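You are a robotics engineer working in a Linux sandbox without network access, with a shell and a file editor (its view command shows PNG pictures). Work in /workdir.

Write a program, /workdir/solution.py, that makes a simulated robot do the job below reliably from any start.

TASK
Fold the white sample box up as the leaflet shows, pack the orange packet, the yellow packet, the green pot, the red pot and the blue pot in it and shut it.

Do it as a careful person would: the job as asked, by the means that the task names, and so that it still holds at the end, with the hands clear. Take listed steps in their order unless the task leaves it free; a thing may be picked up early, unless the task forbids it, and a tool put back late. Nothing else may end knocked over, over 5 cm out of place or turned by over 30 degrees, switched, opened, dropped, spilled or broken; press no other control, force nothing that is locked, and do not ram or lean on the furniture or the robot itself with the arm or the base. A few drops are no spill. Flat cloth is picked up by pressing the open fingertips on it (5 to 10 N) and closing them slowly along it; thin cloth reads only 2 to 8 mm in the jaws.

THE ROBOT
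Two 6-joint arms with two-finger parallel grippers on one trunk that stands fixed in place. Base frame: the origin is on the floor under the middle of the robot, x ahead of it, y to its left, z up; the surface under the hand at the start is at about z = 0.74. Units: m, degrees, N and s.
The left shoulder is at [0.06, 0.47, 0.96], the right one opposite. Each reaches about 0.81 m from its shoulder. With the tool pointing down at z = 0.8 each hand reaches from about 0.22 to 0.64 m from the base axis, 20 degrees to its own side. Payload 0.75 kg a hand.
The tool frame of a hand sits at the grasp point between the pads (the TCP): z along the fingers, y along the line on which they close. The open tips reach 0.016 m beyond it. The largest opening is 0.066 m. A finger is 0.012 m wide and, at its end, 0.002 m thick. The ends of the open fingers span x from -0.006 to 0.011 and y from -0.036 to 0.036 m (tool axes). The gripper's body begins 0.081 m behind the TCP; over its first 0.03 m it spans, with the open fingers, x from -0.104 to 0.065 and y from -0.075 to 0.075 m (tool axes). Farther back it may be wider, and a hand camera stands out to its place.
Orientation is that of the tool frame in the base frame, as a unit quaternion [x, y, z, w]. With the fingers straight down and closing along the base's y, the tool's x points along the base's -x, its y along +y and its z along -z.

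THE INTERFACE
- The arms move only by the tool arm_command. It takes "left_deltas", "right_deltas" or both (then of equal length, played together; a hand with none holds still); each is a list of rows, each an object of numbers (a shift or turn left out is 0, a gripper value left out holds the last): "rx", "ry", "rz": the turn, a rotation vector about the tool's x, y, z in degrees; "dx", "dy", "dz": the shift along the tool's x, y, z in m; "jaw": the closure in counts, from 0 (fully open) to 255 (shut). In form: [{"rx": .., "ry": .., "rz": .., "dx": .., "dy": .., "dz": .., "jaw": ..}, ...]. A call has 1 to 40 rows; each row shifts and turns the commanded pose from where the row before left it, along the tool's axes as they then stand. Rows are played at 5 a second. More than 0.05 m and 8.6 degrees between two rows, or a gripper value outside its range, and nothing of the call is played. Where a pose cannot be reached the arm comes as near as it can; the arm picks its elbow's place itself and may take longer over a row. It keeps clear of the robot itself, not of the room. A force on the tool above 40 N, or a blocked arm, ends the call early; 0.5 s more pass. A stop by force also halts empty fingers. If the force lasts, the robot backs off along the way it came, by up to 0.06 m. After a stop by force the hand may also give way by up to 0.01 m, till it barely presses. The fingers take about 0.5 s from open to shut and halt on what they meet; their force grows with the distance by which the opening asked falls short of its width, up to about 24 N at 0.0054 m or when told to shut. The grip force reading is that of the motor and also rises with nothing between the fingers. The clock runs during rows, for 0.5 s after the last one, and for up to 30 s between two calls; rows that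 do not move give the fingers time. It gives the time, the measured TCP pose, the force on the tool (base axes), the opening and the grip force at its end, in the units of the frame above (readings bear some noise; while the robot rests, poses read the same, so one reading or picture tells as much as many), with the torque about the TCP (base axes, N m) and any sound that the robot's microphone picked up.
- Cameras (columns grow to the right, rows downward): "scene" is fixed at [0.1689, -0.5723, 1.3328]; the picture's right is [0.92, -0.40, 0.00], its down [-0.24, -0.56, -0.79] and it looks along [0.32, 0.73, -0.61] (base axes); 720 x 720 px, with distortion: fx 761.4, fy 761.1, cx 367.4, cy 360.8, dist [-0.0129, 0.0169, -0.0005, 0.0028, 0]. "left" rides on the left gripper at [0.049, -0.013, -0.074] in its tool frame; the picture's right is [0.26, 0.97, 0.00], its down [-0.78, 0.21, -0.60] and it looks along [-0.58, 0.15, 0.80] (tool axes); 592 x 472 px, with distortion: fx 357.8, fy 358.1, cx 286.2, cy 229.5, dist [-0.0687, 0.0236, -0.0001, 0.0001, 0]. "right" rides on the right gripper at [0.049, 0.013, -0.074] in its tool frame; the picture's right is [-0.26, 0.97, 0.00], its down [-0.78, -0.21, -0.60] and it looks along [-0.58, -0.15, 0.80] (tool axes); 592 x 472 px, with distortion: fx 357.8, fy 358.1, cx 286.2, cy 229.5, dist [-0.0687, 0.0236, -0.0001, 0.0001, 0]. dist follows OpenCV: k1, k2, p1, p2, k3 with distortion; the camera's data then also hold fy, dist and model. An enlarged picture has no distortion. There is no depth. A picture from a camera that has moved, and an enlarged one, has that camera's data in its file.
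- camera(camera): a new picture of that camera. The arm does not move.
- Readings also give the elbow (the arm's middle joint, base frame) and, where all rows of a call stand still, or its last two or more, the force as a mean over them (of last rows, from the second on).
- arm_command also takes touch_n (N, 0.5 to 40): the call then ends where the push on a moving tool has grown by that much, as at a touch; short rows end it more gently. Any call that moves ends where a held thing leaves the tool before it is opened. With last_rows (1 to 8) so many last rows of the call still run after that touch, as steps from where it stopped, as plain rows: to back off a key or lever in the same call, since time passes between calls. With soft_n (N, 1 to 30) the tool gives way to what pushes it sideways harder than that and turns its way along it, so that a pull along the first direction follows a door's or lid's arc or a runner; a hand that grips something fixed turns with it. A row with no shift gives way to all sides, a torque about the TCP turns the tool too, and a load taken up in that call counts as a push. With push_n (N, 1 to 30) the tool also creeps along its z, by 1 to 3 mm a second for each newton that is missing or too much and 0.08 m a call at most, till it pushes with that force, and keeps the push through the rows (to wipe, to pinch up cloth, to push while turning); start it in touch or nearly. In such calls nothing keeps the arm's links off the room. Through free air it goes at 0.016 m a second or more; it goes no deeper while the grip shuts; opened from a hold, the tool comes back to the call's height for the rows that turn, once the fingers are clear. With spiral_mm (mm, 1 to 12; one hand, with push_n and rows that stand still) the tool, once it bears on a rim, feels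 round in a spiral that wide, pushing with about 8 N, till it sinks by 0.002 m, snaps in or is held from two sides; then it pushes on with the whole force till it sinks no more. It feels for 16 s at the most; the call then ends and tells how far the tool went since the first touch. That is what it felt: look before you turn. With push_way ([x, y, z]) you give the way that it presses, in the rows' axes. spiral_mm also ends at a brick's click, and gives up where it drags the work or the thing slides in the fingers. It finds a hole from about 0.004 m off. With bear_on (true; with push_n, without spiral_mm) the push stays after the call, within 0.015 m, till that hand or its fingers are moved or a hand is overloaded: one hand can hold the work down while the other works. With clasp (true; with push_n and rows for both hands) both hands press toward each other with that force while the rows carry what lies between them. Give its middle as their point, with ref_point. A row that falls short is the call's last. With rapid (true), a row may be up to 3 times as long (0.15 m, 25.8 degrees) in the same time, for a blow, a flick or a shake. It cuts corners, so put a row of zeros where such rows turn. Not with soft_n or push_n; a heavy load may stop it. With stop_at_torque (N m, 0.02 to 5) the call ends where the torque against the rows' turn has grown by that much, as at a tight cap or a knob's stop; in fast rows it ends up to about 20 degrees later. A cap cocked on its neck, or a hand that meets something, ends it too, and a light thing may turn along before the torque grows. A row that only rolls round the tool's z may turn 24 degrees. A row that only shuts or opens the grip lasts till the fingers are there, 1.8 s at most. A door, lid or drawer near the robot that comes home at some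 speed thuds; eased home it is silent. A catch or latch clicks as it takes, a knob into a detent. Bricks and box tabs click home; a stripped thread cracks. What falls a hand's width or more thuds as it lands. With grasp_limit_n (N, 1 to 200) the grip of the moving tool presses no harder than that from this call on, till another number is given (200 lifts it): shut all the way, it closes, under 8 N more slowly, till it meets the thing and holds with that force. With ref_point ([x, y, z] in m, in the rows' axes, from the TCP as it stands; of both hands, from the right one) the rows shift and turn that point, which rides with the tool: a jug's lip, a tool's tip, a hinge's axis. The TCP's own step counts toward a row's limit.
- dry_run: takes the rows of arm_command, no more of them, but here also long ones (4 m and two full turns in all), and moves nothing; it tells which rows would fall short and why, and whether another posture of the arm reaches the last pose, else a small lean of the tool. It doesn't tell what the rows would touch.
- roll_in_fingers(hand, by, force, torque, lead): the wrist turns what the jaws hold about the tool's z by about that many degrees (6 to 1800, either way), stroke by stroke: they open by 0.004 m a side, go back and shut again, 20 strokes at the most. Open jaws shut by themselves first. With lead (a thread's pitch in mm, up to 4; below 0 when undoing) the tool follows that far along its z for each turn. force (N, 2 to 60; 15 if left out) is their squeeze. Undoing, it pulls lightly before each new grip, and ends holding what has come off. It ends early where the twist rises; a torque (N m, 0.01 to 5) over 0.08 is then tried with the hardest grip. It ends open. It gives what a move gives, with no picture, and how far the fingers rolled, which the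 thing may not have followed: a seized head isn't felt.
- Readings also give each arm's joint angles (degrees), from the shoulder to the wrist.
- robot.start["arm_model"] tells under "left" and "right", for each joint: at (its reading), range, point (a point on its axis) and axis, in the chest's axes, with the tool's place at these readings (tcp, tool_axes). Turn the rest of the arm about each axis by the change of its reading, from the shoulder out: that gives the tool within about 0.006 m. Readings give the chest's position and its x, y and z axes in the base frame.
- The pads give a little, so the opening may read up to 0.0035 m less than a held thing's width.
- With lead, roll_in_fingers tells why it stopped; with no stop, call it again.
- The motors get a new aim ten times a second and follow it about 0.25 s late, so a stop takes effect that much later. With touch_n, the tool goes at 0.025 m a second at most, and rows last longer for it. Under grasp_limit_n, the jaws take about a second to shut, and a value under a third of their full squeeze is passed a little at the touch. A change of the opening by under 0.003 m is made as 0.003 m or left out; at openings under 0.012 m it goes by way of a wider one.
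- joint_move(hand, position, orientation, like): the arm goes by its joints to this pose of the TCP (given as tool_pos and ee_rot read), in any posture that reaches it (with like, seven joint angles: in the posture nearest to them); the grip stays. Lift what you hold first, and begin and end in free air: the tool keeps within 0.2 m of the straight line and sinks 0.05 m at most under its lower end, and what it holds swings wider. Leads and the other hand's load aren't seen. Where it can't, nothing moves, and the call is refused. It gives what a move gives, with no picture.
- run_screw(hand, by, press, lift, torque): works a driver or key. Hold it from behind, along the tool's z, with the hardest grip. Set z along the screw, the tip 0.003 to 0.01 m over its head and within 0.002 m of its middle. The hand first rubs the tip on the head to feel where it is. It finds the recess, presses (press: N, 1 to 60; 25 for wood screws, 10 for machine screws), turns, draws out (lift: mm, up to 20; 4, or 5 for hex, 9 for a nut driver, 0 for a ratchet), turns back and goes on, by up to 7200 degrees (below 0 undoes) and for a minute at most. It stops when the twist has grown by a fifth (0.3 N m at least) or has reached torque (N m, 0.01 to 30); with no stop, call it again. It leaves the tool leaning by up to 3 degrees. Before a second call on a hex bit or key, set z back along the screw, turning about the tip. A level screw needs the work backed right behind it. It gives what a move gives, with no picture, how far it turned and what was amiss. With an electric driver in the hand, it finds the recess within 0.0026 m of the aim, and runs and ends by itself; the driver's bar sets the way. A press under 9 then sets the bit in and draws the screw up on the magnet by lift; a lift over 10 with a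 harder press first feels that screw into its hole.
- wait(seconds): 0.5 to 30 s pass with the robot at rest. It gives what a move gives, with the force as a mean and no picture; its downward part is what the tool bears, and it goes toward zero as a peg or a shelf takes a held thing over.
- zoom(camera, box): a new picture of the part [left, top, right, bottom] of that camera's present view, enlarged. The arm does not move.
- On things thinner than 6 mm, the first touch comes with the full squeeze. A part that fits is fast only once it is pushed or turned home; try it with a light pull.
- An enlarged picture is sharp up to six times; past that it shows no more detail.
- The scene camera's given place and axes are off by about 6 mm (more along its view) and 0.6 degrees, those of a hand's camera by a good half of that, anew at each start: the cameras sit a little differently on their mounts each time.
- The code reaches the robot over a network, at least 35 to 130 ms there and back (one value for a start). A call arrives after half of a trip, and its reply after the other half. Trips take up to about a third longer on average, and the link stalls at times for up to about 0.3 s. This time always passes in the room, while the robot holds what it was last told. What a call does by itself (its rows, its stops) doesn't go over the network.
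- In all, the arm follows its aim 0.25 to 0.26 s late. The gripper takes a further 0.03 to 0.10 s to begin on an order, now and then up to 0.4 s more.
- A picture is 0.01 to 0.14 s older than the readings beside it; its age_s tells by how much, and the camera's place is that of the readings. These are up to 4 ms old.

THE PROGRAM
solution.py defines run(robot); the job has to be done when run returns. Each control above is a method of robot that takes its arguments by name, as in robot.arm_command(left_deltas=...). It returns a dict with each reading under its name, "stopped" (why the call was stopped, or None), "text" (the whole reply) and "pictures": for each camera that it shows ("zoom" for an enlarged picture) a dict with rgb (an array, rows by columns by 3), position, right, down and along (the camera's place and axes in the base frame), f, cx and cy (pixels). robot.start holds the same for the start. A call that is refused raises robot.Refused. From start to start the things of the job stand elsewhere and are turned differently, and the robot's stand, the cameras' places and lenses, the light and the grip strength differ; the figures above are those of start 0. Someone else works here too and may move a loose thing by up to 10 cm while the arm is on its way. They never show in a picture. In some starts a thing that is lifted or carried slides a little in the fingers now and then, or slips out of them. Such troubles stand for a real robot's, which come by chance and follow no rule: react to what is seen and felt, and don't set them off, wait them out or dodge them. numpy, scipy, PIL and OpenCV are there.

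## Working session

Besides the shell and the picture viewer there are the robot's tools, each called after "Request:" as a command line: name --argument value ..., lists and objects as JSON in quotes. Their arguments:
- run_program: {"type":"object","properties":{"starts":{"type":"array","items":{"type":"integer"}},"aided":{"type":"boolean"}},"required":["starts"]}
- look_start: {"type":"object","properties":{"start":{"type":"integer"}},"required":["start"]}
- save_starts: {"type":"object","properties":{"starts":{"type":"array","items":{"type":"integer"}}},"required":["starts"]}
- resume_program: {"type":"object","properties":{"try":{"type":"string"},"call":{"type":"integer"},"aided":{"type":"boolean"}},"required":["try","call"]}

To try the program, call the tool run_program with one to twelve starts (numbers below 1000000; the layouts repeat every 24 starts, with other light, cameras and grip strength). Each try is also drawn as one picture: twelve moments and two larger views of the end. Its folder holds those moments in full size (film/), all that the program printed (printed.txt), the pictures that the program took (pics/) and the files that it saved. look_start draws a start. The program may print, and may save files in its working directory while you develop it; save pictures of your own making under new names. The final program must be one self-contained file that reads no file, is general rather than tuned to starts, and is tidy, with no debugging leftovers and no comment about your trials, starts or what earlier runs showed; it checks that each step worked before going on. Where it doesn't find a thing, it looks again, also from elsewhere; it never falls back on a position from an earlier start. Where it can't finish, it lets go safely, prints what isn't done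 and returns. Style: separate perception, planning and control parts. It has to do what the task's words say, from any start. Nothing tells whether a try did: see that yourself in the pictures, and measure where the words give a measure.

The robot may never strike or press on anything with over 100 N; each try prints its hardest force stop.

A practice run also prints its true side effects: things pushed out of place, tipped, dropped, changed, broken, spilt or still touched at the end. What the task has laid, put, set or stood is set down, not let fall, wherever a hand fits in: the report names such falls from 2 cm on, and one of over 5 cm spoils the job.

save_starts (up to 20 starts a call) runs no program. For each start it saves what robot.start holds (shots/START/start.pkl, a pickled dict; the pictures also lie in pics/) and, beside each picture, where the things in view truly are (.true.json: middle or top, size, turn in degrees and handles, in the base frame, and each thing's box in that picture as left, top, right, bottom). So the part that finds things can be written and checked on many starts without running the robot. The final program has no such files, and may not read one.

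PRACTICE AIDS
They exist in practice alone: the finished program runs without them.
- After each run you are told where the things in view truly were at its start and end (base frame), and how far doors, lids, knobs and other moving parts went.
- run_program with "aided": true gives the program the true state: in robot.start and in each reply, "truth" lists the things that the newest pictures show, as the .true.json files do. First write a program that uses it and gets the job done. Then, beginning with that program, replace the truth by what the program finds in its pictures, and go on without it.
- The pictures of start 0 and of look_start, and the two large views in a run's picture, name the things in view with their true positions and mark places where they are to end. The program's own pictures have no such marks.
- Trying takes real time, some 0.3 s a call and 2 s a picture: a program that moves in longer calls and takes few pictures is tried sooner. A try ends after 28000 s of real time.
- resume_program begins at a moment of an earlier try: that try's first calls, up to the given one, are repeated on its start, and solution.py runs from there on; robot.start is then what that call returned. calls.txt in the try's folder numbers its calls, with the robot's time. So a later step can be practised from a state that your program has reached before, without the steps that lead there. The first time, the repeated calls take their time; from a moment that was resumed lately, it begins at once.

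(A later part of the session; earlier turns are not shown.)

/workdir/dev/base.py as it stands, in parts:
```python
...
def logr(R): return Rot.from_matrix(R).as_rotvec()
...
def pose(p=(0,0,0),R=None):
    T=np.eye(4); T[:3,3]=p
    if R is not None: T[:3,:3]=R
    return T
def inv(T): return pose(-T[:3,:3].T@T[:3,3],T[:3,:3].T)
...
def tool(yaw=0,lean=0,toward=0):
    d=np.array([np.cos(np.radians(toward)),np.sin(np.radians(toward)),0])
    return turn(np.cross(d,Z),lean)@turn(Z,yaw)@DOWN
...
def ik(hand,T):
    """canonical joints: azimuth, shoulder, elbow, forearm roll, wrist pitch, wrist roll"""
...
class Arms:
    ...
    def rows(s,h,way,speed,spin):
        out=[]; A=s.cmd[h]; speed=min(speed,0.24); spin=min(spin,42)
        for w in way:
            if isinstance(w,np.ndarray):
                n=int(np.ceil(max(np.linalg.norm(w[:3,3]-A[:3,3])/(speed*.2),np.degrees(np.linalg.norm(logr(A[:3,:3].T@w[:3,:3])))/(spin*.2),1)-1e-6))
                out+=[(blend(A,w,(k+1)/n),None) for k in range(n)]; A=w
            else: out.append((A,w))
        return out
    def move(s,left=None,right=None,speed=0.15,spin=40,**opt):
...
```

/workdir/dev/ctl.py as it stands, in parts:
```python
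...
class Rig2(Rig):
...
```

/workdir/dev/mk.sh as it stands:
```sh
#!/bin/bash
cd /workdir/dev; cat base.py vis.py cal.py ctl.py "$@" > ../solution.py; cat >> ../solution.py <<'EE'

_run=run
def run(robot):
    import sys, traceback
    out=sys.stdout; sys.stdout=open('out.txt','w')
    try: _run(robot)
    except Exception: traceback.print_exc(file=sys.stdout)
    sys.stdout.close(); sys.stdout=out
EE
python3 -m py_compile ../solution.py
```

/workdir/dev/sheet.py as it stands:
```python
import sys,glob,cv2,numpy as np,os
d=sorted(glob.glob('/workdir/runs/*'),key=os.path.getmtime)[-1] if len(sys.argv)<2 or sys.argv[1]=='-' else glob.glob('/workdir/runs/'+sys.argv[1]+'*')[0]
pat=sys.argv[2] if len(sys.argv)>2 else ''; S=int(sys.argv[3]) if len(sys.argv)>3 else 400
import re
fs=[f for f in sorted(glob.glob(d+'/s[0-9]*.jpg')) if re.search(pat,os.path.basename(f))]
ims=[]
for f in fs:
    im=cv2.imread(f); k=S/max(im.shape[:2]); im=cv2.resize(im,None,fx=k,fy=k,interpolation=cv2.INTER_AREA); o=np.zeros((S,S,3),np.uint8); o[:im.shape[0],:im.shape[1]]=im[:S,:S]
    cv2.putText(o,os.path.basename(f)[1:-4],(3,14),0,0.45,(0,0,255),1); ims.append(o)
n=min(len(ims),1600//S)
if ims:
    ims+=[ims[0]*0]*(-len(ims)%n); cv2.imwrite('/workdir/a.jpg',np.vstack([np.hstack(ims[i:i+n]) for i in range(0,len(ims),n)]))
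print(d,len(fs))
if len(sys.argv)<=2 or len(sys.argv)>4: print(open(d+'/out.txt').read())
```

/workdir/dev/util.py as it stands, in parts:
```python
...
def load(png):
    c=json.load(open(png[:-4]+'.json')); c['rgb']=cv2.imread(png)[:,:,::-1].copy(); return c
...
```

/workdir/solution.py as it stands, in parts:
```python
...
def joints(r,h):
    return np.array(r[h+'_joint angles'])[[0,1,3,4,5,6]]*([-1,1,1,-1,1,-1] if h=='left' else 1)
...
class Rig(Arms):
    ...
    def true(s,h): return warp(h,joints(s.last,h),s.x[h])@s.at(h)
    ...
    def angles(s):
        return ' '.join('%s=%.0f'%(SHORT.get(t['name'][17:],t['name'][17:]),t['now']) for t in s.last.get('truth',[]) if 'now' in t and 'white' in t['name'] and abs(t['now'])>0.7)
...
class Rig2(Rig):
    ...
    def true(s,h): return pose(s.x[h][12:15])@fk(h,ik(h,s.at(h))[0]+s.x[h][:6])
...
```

```bash
cd /workdir; cat > dev/e13.py <<'E'
def row(D): return dict(zip(('dx','dy','dz','rx','ry','rz'),map(float,np.r_[D[:3,3],np.degrees(logr(D[:3,:3]))])))
def run(robot):
    a=Rig2(robot,'/workdir/runs/006_start6/cal.pkl'); h='left'
    def test(Ts,show=0):
        A=a.cmd[h]; rows=[]
        for T in Ts: rows.append(row(inv(A)@T)); A=T
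        t=time.time(); r=robot.dry_run(**{h+'_deltas':rows})
        if show: print(r.keys(),r['text'],time.time()-t)
        return r['text']
    def minx(R,z,y,off,w=0):
        Ts=[pose([0.36,y,0.9],R)]+[pose([x,y,z],R)@pose(-np.array(off)) for x in np.arange(0.30,0.11,-0.005)]
        return test(Ts)
    test([pose([0.36,0.1,0.9],tool(-90)),pose([0.2,0.1,0.756],tool(-90))],1)
    import re
    for j in (0,255):
      a.move(left=[j,None,None,None])
      for name,R in (('-90',tool(-90)),('-90 lean y20',tool(-90,20,-90)),('-90 lean y-20',tool(-90,20,90)),('-90 in10',tool(-90,10,180)),('-90 out10',tool(-90,10,0)),('90',tool(90)),('0',tool(0)),('-60',tool(-60)),('-120',tool(-120))):
        for z in (0.74,0.76,0.78):
            t=minx(R,z,0.12,(0,0,0.016)); m=re.search(r'row (\d+)',t)
            print(j,name,z,'%.3f'%(0.30-0.005*(int(m.group(1))-3)) if m else None,t[:150] if z==0.74 else '')
E
dev/mk.sh e13.py
```

```text
(no output)
```

Request:
resume_program --try "006_start6" --call 31

```text
start 6: the program ran to its end; ended at 54 s after 57 calls; force stops 0; side effects: none; picture: runs/021_start6/film.png
truly, at the start (base frame, m): white sample box middle [0.389, 0.011, 0.741], turned -177.0 degrees; orange packet middle [0.598, -0.048, 0.75], turned -99.0 degrees; white sample box inside top [0.389, 0.01, 0.743], turned -177.0 degrees; yellow packet middle [0.607, -0.196, 0.75], turned -97.0 degrees; green pot middle [0.554, 0.194, 0.75], turned -89.0 degrees; red pot middle [0.6, 0.108, 0.75], turned -102.0 degrees; blue pot middle [0.596, 0.031, 0.75], turned -80.0 degrees; white sample box wall top middle [0.382, 0.144, 0.741], turned to -0.0 degrees (shut 90.0, open 0.0); white sample box inner wall middle [0.38, 0.171, 0.741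], turned to 0.0 degrees (shut 90.0, open 0.0); white sample box front wall middle [0.383, 0.117, 0.741], turned to -0.0 degrees (shut 90.0, open 0.0); white sample box right front ear middle [0.258, 0.112, 0.741], turned to -0.0 degrees (shut 90.0, open 0.0); white sample box back wall middle [0.395, -0.094, 0.741], turned to -0.0 degrees (shut 90.0, open 0.0); white sample box right back ear middle [0.27, -0.101, 0.741], turned to 0.0 degrees (shut 90.0, open 0.0); white sample box lid middle [0.401, -0.195, 0.741], turned to 0.0 degrees (shut 90.0, open 0.0); white sample box right lid wing middle [0.286, -0.204, 0.741], turned to 0.0 degrees (shut 90.0, open 0.0); white sample box right side middle [0.264, 0.004, 0.741], turned to 0.0 degrees (shut 90.0, open 0.0)
truly, at the end (base frame, m): white sample box middle [0.389, 0.011, 0.741], turned -177.0 degrees; yellow packet middle [0.607, -0.196, 0.75], turned -97.0 degrees; green pot middle [0.554, 0.194, 0.75], turned -89.0 degrees; red pot middle [0.6, 0.108, 0.75], turned -102.0 degrees; upright grey clip middle [0.425, -0.41, 0.753], turned -90.0 degrees; upright grey clip middle [0.425, -0.446, 0.753], turned -90.0 degrees; white sample box lid flap middle [0.406, -0.29, 0.741], turned to 0.0 degrees (shut 90.0, open 0.0); upright grey clip middle [0.425, -0.482, 0.753], turned -90.0 degrees; upright grey clip middle [0.425, -0.518, 0.753], turned -90.0 degrees; small red t-shirt middle [0.476, 0.505, 0.742], its own corners (two of the hem, then the upper outer ends) [[0.244, 0.339, 0.742], [0.244, 0.672, 0.742], [0.591, 0.758, 0.743], [0.591, 0.253, 0.743]], the middle of its top edge [0.679, 0.505, 0.742], 100% lying open; white sample box right lid wing middle [0.286, -0.204, 0.741], turned to 0.0 degrees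 (shut 90.0, open 0.0); white sample box lid middle [0.401, -0.195, 0.741], turned to 0.0 degrees (shut 90.0, open 0.0); white sample box inner wall middle [0.38, 0.171, 0.741], turned to 0.0 degrees (shut 90.0, open 0.0); long sample strip middle [0.625, -0.41, 0.768], turned -90.0 degrees; white sample box left lid wing middle [0.516, -0.191, 0.741], turned to 0.0 degrees (shut 90.0, open 0.0); short sample strip middle [0.612, -0.446, 0.762], turned -90.0 degrees
truly, parts that move: white sample box wall top turns from 90 (shut) to 0 (open) degrees: -0 at the start, -0 to -0 on the way, -0 at the end; white sample box inner wall turns from 90 (shut) to 0 (open) degrees: 0 at the start, 0 to 0 on the way, 0 at the end; white sample box front wall turns from 90 (shut) to 0 (open) degrees: -0 at the start, -0 to -0 on the way, -0 at the end; white sample box right front ear turns from 90 (shut) to 0 (open) degrees: -0 at the start, -0 to -0 on the way, -0 at the end; white sample box back wall turns from 90 (shut) to 0 (open) degrees: -0 at the start, -0 to -0 on the way, -0 at the end; white sample box right back ear turns from 90 (shut) to 0 (open) degrees: 0 at the start, 0 to 0 on the way, 0 at the end; white sample box lid turns from 90 (shut) to 0 (open) degrees: 0 at the start, 0 to 0 on the way, 0 at the end; white sample box right lid wing turns from 90 (shut) to 0 (open) degrees: 0 at the start, 0 to 0 on the way, 0 at the end
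```

```bash
cd /workdir; python3 dev/sheet.py | cut -c1-400; python3 - <<'E'
import pickle,cv2,numpy as np
shots,own=pickle.load(open('/workdir/runs/006_start6/shots.pkl','rb')) if 0 else (None,None)
E
ls runs/00[6-9]*/*.pkl
```

```text
/workdir/runs/021_start6 0
dict_keys(['stopped', 'text', 'left hand would fall short', 'pictures']) left hand would fall short: row 2 (row 2: the arm would meet the robot's body; short by 0.043 m and 0.0 degrees; no clear posture reaches the last pose from here) 0.10707736015319824
0 -90 0.74 0.245 left hand would fall short: row 14, 15, 16, 17, 18, 19, 20, 21, 22, 23, 24, 25, 26, 27, 28, 29, 30, 31, 32, 33, 34, 35, 36, 37, 38, 39 (row 14: the ar
0 -90 0.76 0.235 
0 -90 0.78 0.230 
0 -90 lean y20 0.74 0.250 left hand would fall short: row 13, 14, 15, 16, 17, 18, 19, 20, 21, 22, 23, 24, 25, 26, 27, 28, 29, 30, 31, 32, 33, 34, 35, 36, 37, 38, 39 (row 13: th
0 -90 lean y20 0.76 0.235 
0 -90 lean y20 0.78 0.235 
0 -90 lean y-20 0.74 0.250 left hand would fall short: row 13, 14, 15, 16, 17, 18, 19, 20, 21, 22, 23, 24, 25, 26, 27, 28, 29, 30, 31, 32, 33, 34, 35, 36, 37, 38, 39 (row 13: th
0 -90 lean y-20 0.76 0.235 
0 -90 lean y-20 0.78 0.230 
0 -90 in10 0.74 0.220 left hand would fall short: row 19, 20, 21, 22, 23, 24, 25, 26, 27, 28, 29, 30, 31, 32, 33, 34, 35, 36, 37, 38, 39 (row 19: the arm would meet the rob
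0 -90 in10 0.76 0.220 
0 -90 in10 0.78 0.220 
0 -90 out10 0.74 0.265 left hand would fall short: row 10, 11, 12, 13, 14, 15, 16, 17, 18, 19, 20, 21, 22, 23, 24, 25, 26, 27, 28, 29, 30, 31, 32, 33, 34, 35, 36, 37, 38, 39
0 -90 out10 0.76 0.245 
0 -90 out10 0.78 0.240 
0 90 0.74 0.250 left hand would fall short: row 13, 14, 15, 16, 17, 18, 19, 20, 21, 22, 23, 24, 25, 26, 27, 28, 29, 30, 31, 32, 33, 34, 35, 36, 37, 38, 39 (row 13: th
0 90 0.76 0.235 
0 90 0.78 0.230 
0 0 0.74 0.230 left hand would fall short: row 17, 18, 19, 20, 21, 22, 23, 24, 25, 26, 27, 28, 29, 30, 31, 32, 33, 34, 35, 36, 37, 38, 39 (row 17: the arm would meet
0 0 0.76 0.200 
0 0 0.78 0.195 
0 -60 0.74 0.245 left hand would fall short: row 14, 15, 16, 17, 18, 19, 20, 21, 22, 23, 24, 25, 26, 27, 28, 29, 30, 31, 32, 33, 34, 35, 36, 37, 38, 39 (row 14: the ar
0 -60 0.76 0.240 
0 -60 0.78 0.230 
0 -120 0.74 0.245 left hand would fall short: row 14, 15, 16, 17, 18, 19, 20, 21, 22, 23, 24, 25, 26, 27, 28, 29, 30, 31, 32, 33, 34, 35, 36, 37, 38, 39 (row 14: the ar
0 -120 0.76 0.240 
0 -120 0.78 0.230 
255 -90 0.74 0.245 left hand would fall short: row 14, 15, 16, 17, 18, 19, 20, 21, 22, 23, 24, 25, 26, 27, 28, 29, 30, 31, 32, 33, 34, 35, 36, 37, 38, 39 (row 14: the ar
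255 -90 0.76 0.200 
255 -90 0.78 0.195 
255 -90 lean y20 0.74 0.250 left hand would fall short: row 13, 14, 15, 16, 17, 18, 19, 20, 21, 22, 23, 24, 25, 26, 27, 28, 29, 30, 31, 32, 33, 34, 35, 36, 37, 38, 39 (row 13: th
255 -90 lean y20 0.76 0.200 
255 -90 lean y20 0.78 0.200 
255 -90 lean y-20 0.74 0.250 left hand would fall short: row 13, 14, 15, 16, 17, 18, 19, 20, 21, 22, 23, 24, 25, 26, 27, 28, 29, 30, 31, 32, 33, 34, 35, 36, 37, 38, 39 (row 13: th
255 -90 lean y-20 0.76 0.200 
255 -90 lean y-20 0.78 0.200 
255 -90 in10 0.74 0.185 left hand would fall short: row 26, 27, 28, 29, 30, 31, 32, 33, 34, 35, 36, 37, 38, 39 (row 26: the arm would meet the robot's body; short by 0.008 m 
255 -90 in10 0.76 0.185 
255 -90 in10 0.78 0.185 
255 -90 out10 0.74 0.265 left hand would fall short: row 10, 11, 12, 13, 14, 15, 16, 17, 18, 19, 20, 21, 22, 23, 24, 25, 26, 27, 28, 29, 30, 31, 32, 33, 34, 35, 36, 37, 38, 39
255 -90 out10 0.76 0.210 
255 -90 out10 0.78 0.205 
255 90 0.74 0.250 left hand would fall short: row 13, 14, 15, 16, 17, 18, 19, 20, 21, 22, 23, 24, 25, 26, 27, 28, 29, 30, 31, 32, 33, 34, 35, 36, 37, 38, 39 (row 13: th
255 90 0.76 0.200 
255 90 0.78 0.195 
255 0 0.74 0.230 left hand would fall short: row 17, 18, 19, 20, 21, 22, 23, 24, 25, 26, 27, 28, 29, 30, 31, 32, 33, 34, 35, 36, 37, 38, 39 (row 17: the arm would meet
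255 0 0.76 0.200 
255 0 0.78 0.195 
255 -60 0.74 0.245 left hand would fall short: row 14, 15, 16, 17, 18, 19, 20, 21, 22, 23, 24, 25, 26, 27, 28, 29, 30, 31, 32, 33, 34, 35, 36, 37, 38, 39 (row 14: the ar
255 -60 0.76 0.210 
255 -60 0.78 0.200 
255 -120 0.74 0.245 left hand would fall short: row 14, 15, 16, 17, 18, 19, 20, 21, 22, 23, 24, 25, 26, 27, 28, 29, 30, 31, 32, 33, 34, 35, 36, 37, 38, 39 (row 14: the ar
255 -120 0.76 0.210 
255 -120 0.78 0.200 

runs/006_start6/cal.pkl
runs/006_start6/shots.pkl
runs/007_start6/end.pkl
runs/009_start6/shots.pkl
```

```bash
mkdir -p /workdir/p && cd /workdir/p && cat > 10_geom.py <<'E'
import itertools

import cv2
import numpy as np
from scipy.optimize import least_squares
from scipy.spatial.transform import Rotation

# =====================================================================================
# Geometry: lengths in mm, angles in degrees, poses as 4 x 4 matrices in the base frame
# =====================================================================================

HANDS = ("left", "right")
X, Y, Z = np.eye(3)
TABLE = 740.0


def unit(v):
    v = np.asarray(v, float)
    return v / np.linalg.norm(v)


def sin(deg):
    return np.sin(np.radians(deg))


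def cos(deg):
    return np.cos(np.radians(deg))


def bearing(v):
    return np.degrees(np.arctan2(v[1], v[0]))


def wrap(deg):
    return (deg + 180) % 360 - 180


def spin(vector):
    """Rotation matrix of a rotation vector."""
    return cv2.Rodrigues(np.radians(np.asarray(vector, float)))[0]


def spin_of(R):
    """Rotation vector of a rotation matrix."""
    return Rotation.from_matrix(R).as_rotvec(degrees=True)


def turn(axis, deg):
    return spin(unit(axis) * deg)


def pose(p=(0, 0, 0), R=None):
    T = np.eye(4)
    T[:3, 3] = p
    if R is not None:
        T[:3, :3] = R
    return T


def inv(T):
    return pose(-T[:3, :3].T @ T[:3, 3], T[:3, :3].T)


def apply(T, points):
    return np.asarray(points, float) @ T[:3, :3].T + T[:3, 3]


def about(point, axis, deg):
    R = turn(axis, deg)
    return pose(np.asarray(point) - R @ np.asarray(point), R)


def twist(six):
    return pose(six[:3], spin(six[3:6]))


def twist_of(T):
    return np.r_[T[:3, 3], spin_of(T[:3, :3])]


def blend(A, B, share):
    rotation = spin(share * spin_of(A[:3, :3].T @ B[:3, :3]))
    return pose(A[:3, 3] * (1 - share) + B[:3, 3] * share, A[:3, :3] @ rotation)


def on_table(place):
    """Pose of a place (x, y, yaw) on the table top."""
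    return pose([place[0], place[1], TABLE], turn(Z, place[2]))


def pointing_down(yaw=0.0, lean=0.0, toward=0.0):
    """Tool axes: fingers down and closing along y, turned by yaw, tips leaning to a bearing."""
    return turn([sin(toward), -cos(toward), 0], lean) @ turn(Z, yaw) @ np.diag([-1.0, 1.0, -1.0])


# ------------------------------------------------------------------------------ the arms

SHOULDER = {"left": np.array([60.0, 470.0, 960.0]), "right": np.array([60.0, -470.0, 960.0])}
UPPER_ARM = np.array([60.0, 0.0, 300.0])
FOREARM, WRIST_TO_TOOL = 300.0, 200.0
JOINT_RANGE = np.array([[-170, 170], [-100, 69], [4, 176], [-170, 170], [-100, 122], [-170, 170]], float)
LINK_TO_TOOL = np.array([[0, 0, 1.0], [0, 1, 0], [-1, 0, 0]])
OPEN = 66.0


def forward(hand, q):
    R = turn(Z, q[0]) @ turn(Y, q[1])
    p = SHOULDER[hand] + R @ UPPER_ARM
    R = R @ turn(Y, q[2] - 90)
    p = p + R[:, 0] * FOREARM
    R = R @ turn(X, q[3]) @ turn(Y, q[4]) @ turn(X, q[5])
    return pose(p + R[:, 0] * WRIST_TO_TOOL, R @ LINK_TO_TOOL)


def wrist_offset(hand, T):
    return T[:3, 3] - WRIST_TO_TOOL * T[:3, 2] - SHOULDER[hand]


def inverse(hand, T):
    """Joint angles with the elbow up; the arm is stretched out for a pose beyond its reach."""
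    w = wrist_offset(hand, T)
    upper, span = np.linalg.norm(UPPER_ARM), np.linalg.norm(w)
    at_shoulder = np.degrees(np.arccos(np.clip((upper**2 + span**2 - FOREARM**2) / (2 * upper * span), -1, 1)))
    at_wrist = np.degrees(np.arccos(np.clip((FOREARM**2 + span**2 - upper**2) / (2 * FOREARM * span), -1, 1)))
    rise = bearing([np.hypot(w[0], w[1]), w[2]])
    shoulder, pitch = bearing(UPPER_ARM[::2]) - rise - at_shoulder, at_wrist - rise
    M = (turn(Z, bearing(w)) @ turn(Y, pitch)).T @ T[:3, :3] @ LINK_TO_TOOL.T
    wrist = [bearing([-M[2, 0], M[1, 0]]), np.degrees(np.arccos(np.clip(M[0, 0], -1, 1))), bearing([M[0, 2], M[0, 1]])]
    return np.array([bearing(w), shoulder, pitch + 90 - shoulder, *wrist])


def jacobian(hand, q):
    """Tool shift (mm) for each radian of the six joints."""
    origin = forward(hand, q)[:3, 3]
    return np.column_stack([forward(hand, q + 1e-3 * e)[:3, 3] - origin for e in np.eye(6)]) / np.radians(1e-3)


def fingertip(side=0, width=0.0):
    """Tool coordinates of the inner edge of a fingertip (side +1 or -1), or of the point between both."""
    return np.array([4.0, side * width / 2, 16.0])


def tool_at(point, R, offset=fingertip()):
    """The tool pose with axes R that has its point offset at the given point."""
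    return pose(np.asarray(point, float) - R @ offset, R)

E
cat > 20_box.py <<'E'
# ------------------------------------------------------------------------------- the box
# Box axes: u across (to the far side), v toward the front wall, origin under the floor's middle.

CARD = 3.0


class Panel:
    """A panel of the flat blank, hinged on its parent at a point; outward leads to its free edge."""

    def __init__(self, parent, hinge, outward, depth, outline, cut):
        self.parent, self.depth, self.cut = parent, depth, cut
        self.outward = np.array([*outward, 0.0])
        self.hinge = np.array([*hinge, CARD / 2])
        self.outline = np.array(outline, float)


def make_panels():
    """The blank. Each outline runs counter-clockwise; cut marks its sides that are free edges."""

    def both_halves(half, cut, across):
        outline = half + [(-u, v) for u, v in reversed(half)]
        return outline, cut + across[1] + cut[::-1] + across[0]

    panels = {
        "floor": Panel(None, (0, 0), (0, 1), 0, *both_halves([(101.5, -81.5), (101.5, 81.5)], "-", "--")),
        "front wall": Panel("floor", (0, 81.5), (0, 1), 48.1, *both_halves([(103, 81.5), (102.8, 129.6)], "c", "--")),
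        "wall top": Panel("front wall", (0, 129.6), (0, 1), 6.8, *both_halves([(99.3, 129.6), (99.1, 136.4)], "c", "--")),
        "inner wall": Panel("wall top", (0, 136.4), (0, 1), 47, *both_halves([(99.1, 136.4), (96.3, 183.4)], "c", "-c")),
        "back wall": Panel("floor", (0, -81.5), (0, -1), 48, *both_halves([(101.9, -129.5), (101.9, -81.5)], "c", "--")),
        "lid": Panel("back wall", (0, -129.5), (0, -1), 153, *both_halves([(97.2, -282.5), (97.2, -129.5)], "-", "--")),
        "flap": Panel("lid", (0, -282.5), (0, -1), 40.1, *both_halves([(80.9, -322.6), (92.9, -282.5)], "c", "c-")),
    }
    wing = [(97.2, -276.9), (137.4, -260.8), (137.4, -180.1), (129.2, -163.7), (121.1, -151.4), (113.1, -142.7),
            (105.2, -137.6), (97.2, -135.8)]
    front_ear = [(105, 78.2), (148.1, 78.2), (148.2, 118.6), (138, 139), (105, 139)]
    back_ear = [(105, -134), (138, -134), (148.2, -113.6), (148.1, -78.2), (105, -78.2)]
    for name, m in (("far", 1), ("near", -1)):
        for part, parent, hinge, outward, depth, outline, cut in (
            ("side", "floor", (101.5, 0), (1, 0), 48.5, [(101.5, -80), (150, -80), (150, 80), (101.5, 80)], "-c--"),
            ("front ear", name + " side", (126.5, 78.2), (0, 1), 60.8, front_ear, "-cccc"),
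            ("back ear", name + " side", (126.5, -78.2), (0, -1), 55.8, back_ear, "ccc-c"),
            ("wing", "lid", (97.2, -220), (1, 0), 40.2, wing, "ccccccc-"),
        ):
            if m < 0:
                outline, cut = [(-u, v) for u, v in reversed(outline)], cut[-2::-1] + cut[-1]
            panels[f"{name} {part}"] = Panel(parent, (m * hinge[0], hinge[1]), (m * outward[0], outward[1]), depth, outline, cut)
    return panels


PANELS = make_panels()


class Box:
    """Where the box stands (x, y, yaw) and how far each crease is folded."""

    def __init__(self, place, angles=None):
        self.place = np.array(place, float)
        self.angles = {name: 0.0 for name in PANELS if name != "floor"} | (angles or {})

    def changed(self, angles=None, place=None):
        return Box(self.place if place is None else place, self.angles | (angles or {}))

    def frame(self, name="floor"):
        """Takes flat-blank coordinates on that panel to the base frame."""
        panel = PANELS[name]
        if panel.parent is None:
            return on_table(self.place)
        return self.frame(panel.parent) @ about(panel.hinge, np.cross(panel.outward, Z), self.angles[name])

    def crease(self, name):
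        """Frame on the underside of a panel's crease, fixed to its parent: x outward, y along, z up."""
        panel = PANELS[name]
        axes = np.column_stack([panel.outward, np.cross(Z, panel.outward), Z])
        return self.frame(panel.parent) @ pose(panel.hinge * [1, 1, 0], axes)

E
cat > 50_ctl.py <<'E'
# =====================================================================================
# Control
# =====================================================================================

JOINT_FRICTION = np.array([0.08, 0.62, 0.42, 0.12, 0.15, 0.10])  # lag of each joint, degrees
JOINT_SAG = np.array([0.0, -0.45, -0.2, 0.1, 0.1, -0.1])
JOINT_STIFFNESS = np.array([70, 250, 200, 30, 80, 15]) * 1000.0  # N mm / rad
ROW_TIME, ROWS_PER_CALL = 0.2, 40


class Setback(Exception):
    """A step did not go as planned."""


class To:
    """A waypoint of one hand: pose, finger opening and downward push; what is left out stays."""

    def __init__(self, pose=None, width=None, push=None, rows=1):
        self.pose, self.width, self.push, self.rows = pose, width, push, rows


def pause(seconds):
    return To(rows=max(1, round(seconds / ROW_TIME)))


class Arm:
    """One arm's errors of reading and of following, and the rows that make up for them."""

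    def __init__(self, hand, reply):
        self.hand = hand
        self.errors = np.zeros(15)  # joint offsets, camera mount twist, base shift
        self.trim, self.nudge, self.drag = JOINT_SAG.copy(), np.zeros(6), np.zeros(6)
        self.push = 0.0
        self.read(reply)
        self.width = self.opening
        self.goal, self.goal_joints, self.sent = self.pose, self.joints, self.reading

    def read(self, reply):
        rotation = Rotation.from_quat(reply[self.hand + "_ee_rot"]).as_matrix()
        self.reading = pose(1000 * np.array(reply[self.hand + "_tool_pos"]), rotation)
        self.joints = inverse(self.hand, self.reading)
        self.opening = 1000 * reply[self.hand + "_grip_width"]
        self.grip = reply[self.hand + "_grasp_force"]
        self.force = np.array(reply[self.hand + "_contact_force"])

    @property
    def pose(self):
        return true_pose(self.hand, self.joints, self.errors)

    def order(self, goal):
        """The pose to command, so that the tool truly comes to the goal and pushes as asked."""
        q = inverse(self.hand, pose(-self.errors[12:]) @ goal) - self.errors[:6]
        step = wrap(q - self.goal_joints)
        self.nudge *= np.exp(-np.abs(step[:3]).max() / 3)
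        self.drag = np.clip(self.drag + step / 0.12, -1, 1)
        self.goal, self.goal_joints = goal, q
        bend = np.degrees(-self.push * jacobian(self.hand, q)[2] / JOINT_STIFFNESS) if self.push else 0
        return forward(self.hand, q + self.trim + self.nudge + JOINT_FRICTION * self.drag + bend)

    def row(self, goal, width, push, moved):
        row = {}
        if moved:
            self.push = push
            target = self.order(goal)
            step = twist_of(inv(self.sent) @ target)
            step *= min(1.0, 49 / (np.linalg.norm(step[:3]) + 1e-9), 8.5 / (np.linalg.norm(step[3:]) + 1e-9))
            self.sent = self.sent @ twist(step)
            row = dict(zip(("dx", "dy", "dz", "rx", "ry", "rz"), map(float, step / [1000, 1000, 1000, 1, 1, 1])))
        if width is not None:
            self.width = width
            row["jaw"] = int(round(np.clip(255 * (1 - width / OPEN), 0, 255)))
        return row or {"dx": 0.0}

    def correct(self):
        """Takes the remaining position error into the next orders."""
        error = np.zeros(6)
        reach = jacobian(self.hand, self.goal_joints)[:, :3]
        error[:3] = np.degrees(np.linalg.solve(reach.T @ reach + 400 * np.eye(3), reach.T @ self.miss()))
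        error = np.clip(error, -1.5, 1.5)
        self.trim += 0.4 * error
        self.nudge = 0.4 * error + 0.6 * self.nudge
        self.drag = np.clip(self.drag + error / 0.25, -1, 1)

    def miss(self):
        return self.goal[:3, 3] - self.pose[:3, 3]

    def restart(self):
        """After a call that ended early, the robot goes on from where the tool stands."""
        self.push, self.goal_joints = 0.0, self.joints
        self.sent = self.order(self.pose)


def true_pose(hand, joints, errors):
    return pose(errors[12:]) @ forward(hand, joints + errors[:6])


class Body:
    """Plays waypoints on both arms and takes pictures."""

    def __init__(self, robot):
        self.robot = robot
        self.arms = {hand: Arm(hand, robot.start) for hand in HANDS}
        self.reply, self.calls = robot.start, 0

    def __getitem__(self, hand):
        return self.arms[hand]

    def call(self, name, **arguments):
        self.reply = getattr(self.robot, name)(**arguments)
        self.calls += 1
        for arm in self.arms.values():
            if arm.hand + "_tool_pos" in self.reply:
                arm.read(self.reply)
        return self.reply

    def move(self, speed=150.0, swing=35.0, grip=None, **ways):
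        """Each hand follows its list of waypoints; the n-th ones of both are reached together."""
        ways = {hand: [w if isinstance(w, To) else To(w) for w in way] for hand, way in ways.items()}
        rows = {hand: [] for hand in ways}
        for points in itertools.zip_longest(*ways.values(), fillvalue=To()):
            count = max(self.rows_for(self[hand], to, speed, swing) for hand, to in zip(ways, points))
            for hand, to in zip(ways, points):
                rows[hand] += self.rows_to(self[hand], to, count)
        options = {} if grip is None else {"grasp_limit_n": grip}
        for first in range(0, len(next(iter(rows.values()))), ROWS_PER_CALL):
            part = {hand + "_deltas": r[first:first + ROWS_PER_CALL] for hand, r in rows.items()}
            reply = self.call("arm_command", **part, **options)
            debug_reply(self)
            if reply["stopped"] or "out of reach" in reply["text"]:
                for hand in ways:
                    self[hand].restart()
                raise Setback(reply["stopped"] or "a pose was out of reach")

    @staticmethod
    def rows_for(arm, to, speed, swing):
        if to.pose is None:
            return to.rows
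        step = twist_of(inv(arm.goal) @ to.pose)
        seconds = max(np.linalg.norm(step[:3]) / speed, np.linalg.norm(step[3:]) / swing)
        return max(to.rows, int(np.ceil(seconds / ROW_TIME - 1e-6)))

    @staticmethod
    def rows_to(arm, to, count):
        start, width, push = arm.goal, arm.width, arm.push
        moved = to.pose is not None or to.push is not None
        rows = []
        for share in np.arange(1, count + 1) / count:
            rows.append(arm.row(start if to.pose is None else blend(start, to.pose, share),
                                None if to.width is None else width + share * (to.width - width),
                                push if to.push is None else push + share * (to.push - push), moved))
        return rows

    def settle(self, hand, tolerance=1.5, tries=4):
        """Works a hand that hangs free onto its goal against sag and friction."""
        arm = self[hand]
        for _ in range(tries):
            if np.linalg.norm(arm.miss()) < tolerance:
                break
            arm.correct()
            self.move(**{hand: [arm.goal, To()]})

    def wait(self, seconds):
        self.call("wait", seconds=seconds)

E
cat > 90_dev.py <<'E'
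import pickle, json, os, sys, time
np.set_printoptions(suppress=True,linewidth=200,precision=2)
TN={'left side':'far side','right side':'near side','left front ear':'far front ear','right front ear':'near front ear','left back ear':'far back ear','right back ear':'near back ear','lid flap':'flap','left lid wing':'far wing','right lid wing':'near wing'}
SHORT={'far side':'SF','near side':'SN','far front ear':'EFF','near front ear':'ENF','far back ear':'EFB','near back ear':'ENB','front wall':'FW','wall top':'WT','inner wall':'IW','back wall':'BW','lid':'LID','flap':'FL','far wing':'WF','near wing':'WN'}
def debug_reply(b):
    extra=[l for l in b.reply['text'].split('\n') if not l.startswith(('t:','left_','right_','chest')) and 'joints allow' not in l]
    if extra: print('   TEXT',b.calls,[e[:260] for e in extra])
def true_parts(reply):
    return {TN.get(t['name'][17:],t['name'][17:]) or 'floor':t for t in reply.get('truth') or [] if t['name'].startswith('white sample box') and 'inside' not in t['name']}
def true_box(reply,prior):
    P=true_parts(reply); box=prior.changed({k:t['now'] for k,t in P.items() if 'now' in t})
    if 'floor' not in P: return box
    f=P['floor']; p0=np.array([f['centre'][0]*1000,f['centre'][1]*1000,wrap(f['yaw']-180)])
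    PV={'lid':(0,-129.5),'flap':(0,-282.5),'front wall':(0,81.5),'back wall':(0,-81.5),'wall top':(0,129.6),'inner wall':(0,136.4),'far side':(101.5,0),'near side':(-101.5,0)}
    def res(p):
        b=box.changed(place=p); out=[p-p0]
        for k,uv in PV.items():
            if k in P: out.append(apply(b.frame(k),[*uv,1.5])[:2]-np.array(P[k]['pivot'][:2])*1000)
        return np.concatenate(out)
    return box.changed(place=least_squares(res,p0).x)
def angles_text(reply):
    P=true_parts(reply); f=P.get('floor')
    return ' '.join('%s=%.0f'%(SHORT[k],t['now']) for k,t in P.items() if 'now' in t and abs(t['now'])>1.2)+(' @%.0f,%.0f,%.0f,%.0f'%(f['centre'][0]*1000,f['centre'][1]*1000,f['centre'][2]*1000-740,wrap(f['yaw']-180))+(' tilt%d'%f['tilt'] if f['tilt'] else '') if f else '')
def say(b,tag,h,F=None,side=0):
    a=b[h]; F=np.eye(4) if F is None else F; R=F[:3,:3].T
    print('%-10s'%tag,h[0],'tip',apply(inv(F)@a.pose,fingertip(side,a.opening)).round(1),'miss',(R@a.miss()).round(0),'F',(R@a.force).round(0),'w%.1f g%.0f'%(a.opening,a.grip),angles_text(b.reply))
def save_state(obj,name,calls):
    pickle.dump(obj,open(name+'.pkl','wb')); print('saved',name,'call',calls)
E
cat > mk.sh <<'E'
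#!/bin/bash
cd /workdir/p; cat [1-8]*.py 90_dev.py "$@" > ../solution.py; cat >> ../solution.py <<'EE'

_run=run
def run(robot):
    import sys, traceback
    out=sys.stdout; sys.stdout=open('out.txt','w',buffering=1)
    try: _run(robot)
    except Exception: traceback.print_exc(file=sys.stdout,limit=-4)
    sys.stdout.close(); sys.stdout=out
EE
python3 -m py_compile ../solution.py
E
chmod +x mk.sh; cat > /tmp/t.py <<'E'
import glob
for f in sorted(glob.glob('/workdir/p/[1-9]*.py')): exec(open(f).read())
T=pose([350,100,800],pointing_down(-50,20,30)); q=inverse('left',T); print(q,twist_of(inv(forward('left',q))@T))
exec(open('/workdir/dev/base.py').read()); print(ik('left',pose([.35,.1,.8],tool(-50,20,30))))
st=pickle.load(open('/workdir/runs/006_start6/cal.pkl','rb')); print(st['x'],st['B'],st['calls'])
for k,p in PANELS.items(): print(k,p.cut,len(p.outline),cv2.contourArea(p.outline.astype(np.float32),True)>0)
import json
for n in range(24):
    for f in glob.glob('/workdir/shots/%d/pics/*.true.json'%n):
        d=json.load(open(f)); d=d if isinstance(d,list) else d['things']
        s=[t for t in d if 'shirt' in t['name']]
        if s: print(n,[ (k,v) for k,v in s[0].items() if 'corner' in k]); break
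E
python3 /tmp/t.py
```

```text
[-60.28  36.03  90.7   24.39  55.9  -24.56] [ 0.  0.  0.  0. -0.  0.]
(array([-60.28,  36.03,  90.69,  24.39,  55.91, -24.56]), np.float64(0.46627264500459664))
{'left': array([-0.8 ,  0.19, -0.32,  3.85, -0.08, -1.04, -0.  ,  0.  , -0.01,  0.  , -0.  , -0.  , -0.  , -0.  , -0.  ]), 'right': array([ 0.44,  0.16, -0.08, -1.14, -1.41, -1.34, -0.  , -0.  ,  0.  , -0.  , -0.  , -0.  ,  0.  ,  0.  ,  0.  ])} [[ 1.   -0.06  0.    0.39]
 [ 0.06  1.    0.    0.01]
 [ 0.    0.    1.    0.74]
 [ 0.    0.    0.    1.  ]] 31
floor ---- 4 True
front wall c-c- 4 True
wall top c-c- 4 True
inner wall ccc- 4 True
back wall c-c- 4 True
lid ---- 4 True
flap c-cc 4 True
far side -c-- 4 True
far front ear -cccc 5 True
far back ear ccc-c 5 True
far wing ccccccc- 8 True
near side -c-- 4 True
near front ear ccc-c 5 True
near back ear -cccc 5 True
near wing ccccccc- 8 True
```

```bash
cd /workdir; ls; ls p dev runs; cat p/mk.sh; cat p/10_geom.py
```

```text
__pycache__
a.jpg
a.png
b.png
dev
m0.jpg
m1.jpg
m2.jpg
m3.jpg
p
pics
runs
shots
solution.py
start0
dev:
base.py
cal.py
ctl.py
e1.py
e10.py
e11.py
e12.py
e13.py
e2.py
e3.py
e4.py
e5.py
e6.py
e7.py
e8.py
e9.py
fit16.pkl
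mk.sh
mosaic.npy
sheet.py
t1.py
t2.py
t3.py
t4.py
t5.py
t6.py
t7.py
util.py
vis.py

p:
10_geom.py
20_box.py
50_ctl.py
90_dev.py
mk.sh

runs:
003_start8
004_start0
005_start16
006_start6
007_start6
008_start6
009_start6
010_start6
011_start6
012_start6
013_start6
014_start6
015_start6
016_start6
017_start6
018_start6
019_start6
020_start6
021_start6
#!/bin/bash
cd /workdir/p; cat [1-8]*.py 90_dev.py "$@" > ../solution.py; cat >> ../solution.py <<'EE'

_run=run
def run(robot):
    import sys, traceback
    out=sys.stdout; sys.stdout=open('out.txt','w',buffering=1)
    try: _run(robot)
    except Exception: traceback.print_exc(file=sys.stdout,limit=-4)
    sys.stdout.close(); sys.stdout=out
EE
python3 -m py_compile ../solution.py
import itertools

import cv2
import numpy as np
from scipy.optimize import least_squares
from scipy.spatial.transform import Rotation

# =====================================================================================
# Geometry: lengths in mm, angles in degrees, poses as 4 x 4 matrices in the base frame
# =====================================================================================

HANDS = ("left", "right")
X, Y, Z = np.eye(3)
TABLE = 740.0


def unit(v):
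    v = np.asarray(v, float)
    return v / np.linalg.norm(v)


def sin(deg):
    return np.sin(np.radians(deg))


def cos(deg):
    return np.cos(np.radians(deg))


def bearing(v):
    return np.degrees(np.arctan2(v[1], v[0]))


def wrap(deg):
    return (deg + 180) % 360 - 180


def spin(vector):
    """Rotation matrix of a rotation vector."""
    return cv2.Rodrigues(np.radians(np.asarray(vector, float)))[0]


def spin_of(R):
    """Rotation vector of a rotation matrix."""
    return Rotation.from_matrix(R).as_rotvec(degrees=True)


def turn(axis, deg):
    return spin(unit(axis) * deg)


def pose(p=(0, 0, 0), R=None):
    T = np.eye(4)
    T[:3, 3] = p
    if R is not None:
        T[:3, :3] = R
    return T


def inv(T):
    return pose(-T[:3, :3].T @ T[:3, 3], T[:3, :3].T)


def apply(T, points):
    return np.asarray(points, float) @ T[:3, :3].T + T[:3, 3]


def about(point, axis, deg):
    R = turn(axis, deg)
    return pose(np.asarray(point) - R @ np.asarray(point), R)


def twist(six):
    return pose(six[:3], spin(six[3:6]))


def twist_of(T):
    return np.r_[T[:3, 3], spin_of(T[:3, :3])]


def blend(A, B, share):
    rotation = spin(share * spin_of(A[:3, :3].T @ B[:3, :3]))
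    return pose(A[:3, 3] * (1 - share) + B[:3, 3] * share, A[:3, :3] @ rotation)


def on_table(place):
    """Pose of a place (x, y, yaw) on the table top."""
    return pose([place[0], place[1], TABLE], turn(Z, place[2]))


def pointing_down(yaw=0.0, lean=0.0, toward=0.0):
    """Tool axes: fingers down and closing along y, turned by yaw, tips leaning to a bearing."""
    return turn([sin(toward), -cos(toward), 0], lean) @ turn(Z, yaw) @ np.diag([-1.0, 1.0, -1.0])


# ------------------------------------------------------------------------------ the arms

SHOULDER = {"left": np.array([60.0, 470.0, 960.0]), "right": np.array([60.0, -470.0, 960.0])}
UPPER_ARM = np.array([60.0, 0.0, 300.0])
FOREARM, WRIST_TO_TOOL = 300.0, 200.0
JOINT_RANGE = np.array([[-170, 170], [-100, 69], [4, 176], [-170, 170], [-100, 122], [-170, 170]], float)
LINK_TO_TOOL = np.array([[0, 0, 1.0], [0, 1, 0], [-1, 0, 0]])
OPEN = 66.0


def forward(hand, q):
    R = turn(Z, q[0]) @ turn(Y, q[1])
    p = SHOULDER[hand] + R @ UPPER_ARM
    R = R @ turn(Y, q[2] - 90)
    p = p + R[:, 0] * FOREARM
    R = R @ turn(X, q[3]) @ turn(Y, q[4]) @ turn(X, q[5])
    return pose(p + R[:, 0] * WRIST_TO_TOOL, R @ LINK_TO_TOOL)


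def wrist_offset(hand, T):
    return T[:3, 3] - WRIST_TO_TOOL * T[:3, 2] - SHOULDER[hand]


def inverse(hand, T):
    """Joint angles with the elbow up; the arm is stretched out for a pose beyond its reach."""
    w = wrist_offset(hand, T)
    upper, span = np.linalg.norm(UPPER_ARM), np.linalg.norm(w)
    at_shoulder = np.degrees(np.arccos(np.clip((upper**2 + span**2 - FOREARM**2) / (2 * upper * span), -1, 1)))
    at_wrist = np.degrees(np.arccos(np.clip((FOREARM**2 + span**2 - upper**2) / (2 * FOREARM * span), -1, 1)))
    rise = bearing([np.hypot(w[0], w[1]), w[2]])
    shoulder, pitch = bearing(UPPER_ARM[::2]) - rise - at_shoulder, at_wrist - rise
    M = (turn(Z, bearing(w)) @ turn(Y, pitch)).T @ T[:3, :3] @ LINK_TO_TOOL.T
    wrist = [bearing([-M[2, 0], M[1, 0]]), np.degrees(np.arccos(np.clip(M[0, 0], -1, 1))), bearing([M[0, 2], M[0, 1]])]
    return np.array([bearing(w), shoulder, pitch + 90 - shoulder, *wrist])


def jacobian(hand, q):
    """Tool shift (mm) for each radian of the six joints."""
    origin = forward(hand, q)[:3, 3]
    return np.column_stack([forward(hand, q + 1e-3 * e)[:3, 3] - origin for e in np.eye(6)]) / np.radians(1e-3)


def fingertip(side=0, width=0.0):
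    """Tool coordinates of the inner edge of a fingertip (side +1 or -1), or of the point between both."""
    return np.array([4.0, side * width / 2, 16.0])


def tool_at(point, R, offset=fingertip()):
    """The tool pose with axes R that has its point offset at the given point."""
    return pose(np.asarray(point, float) - R @ offset, R)
```

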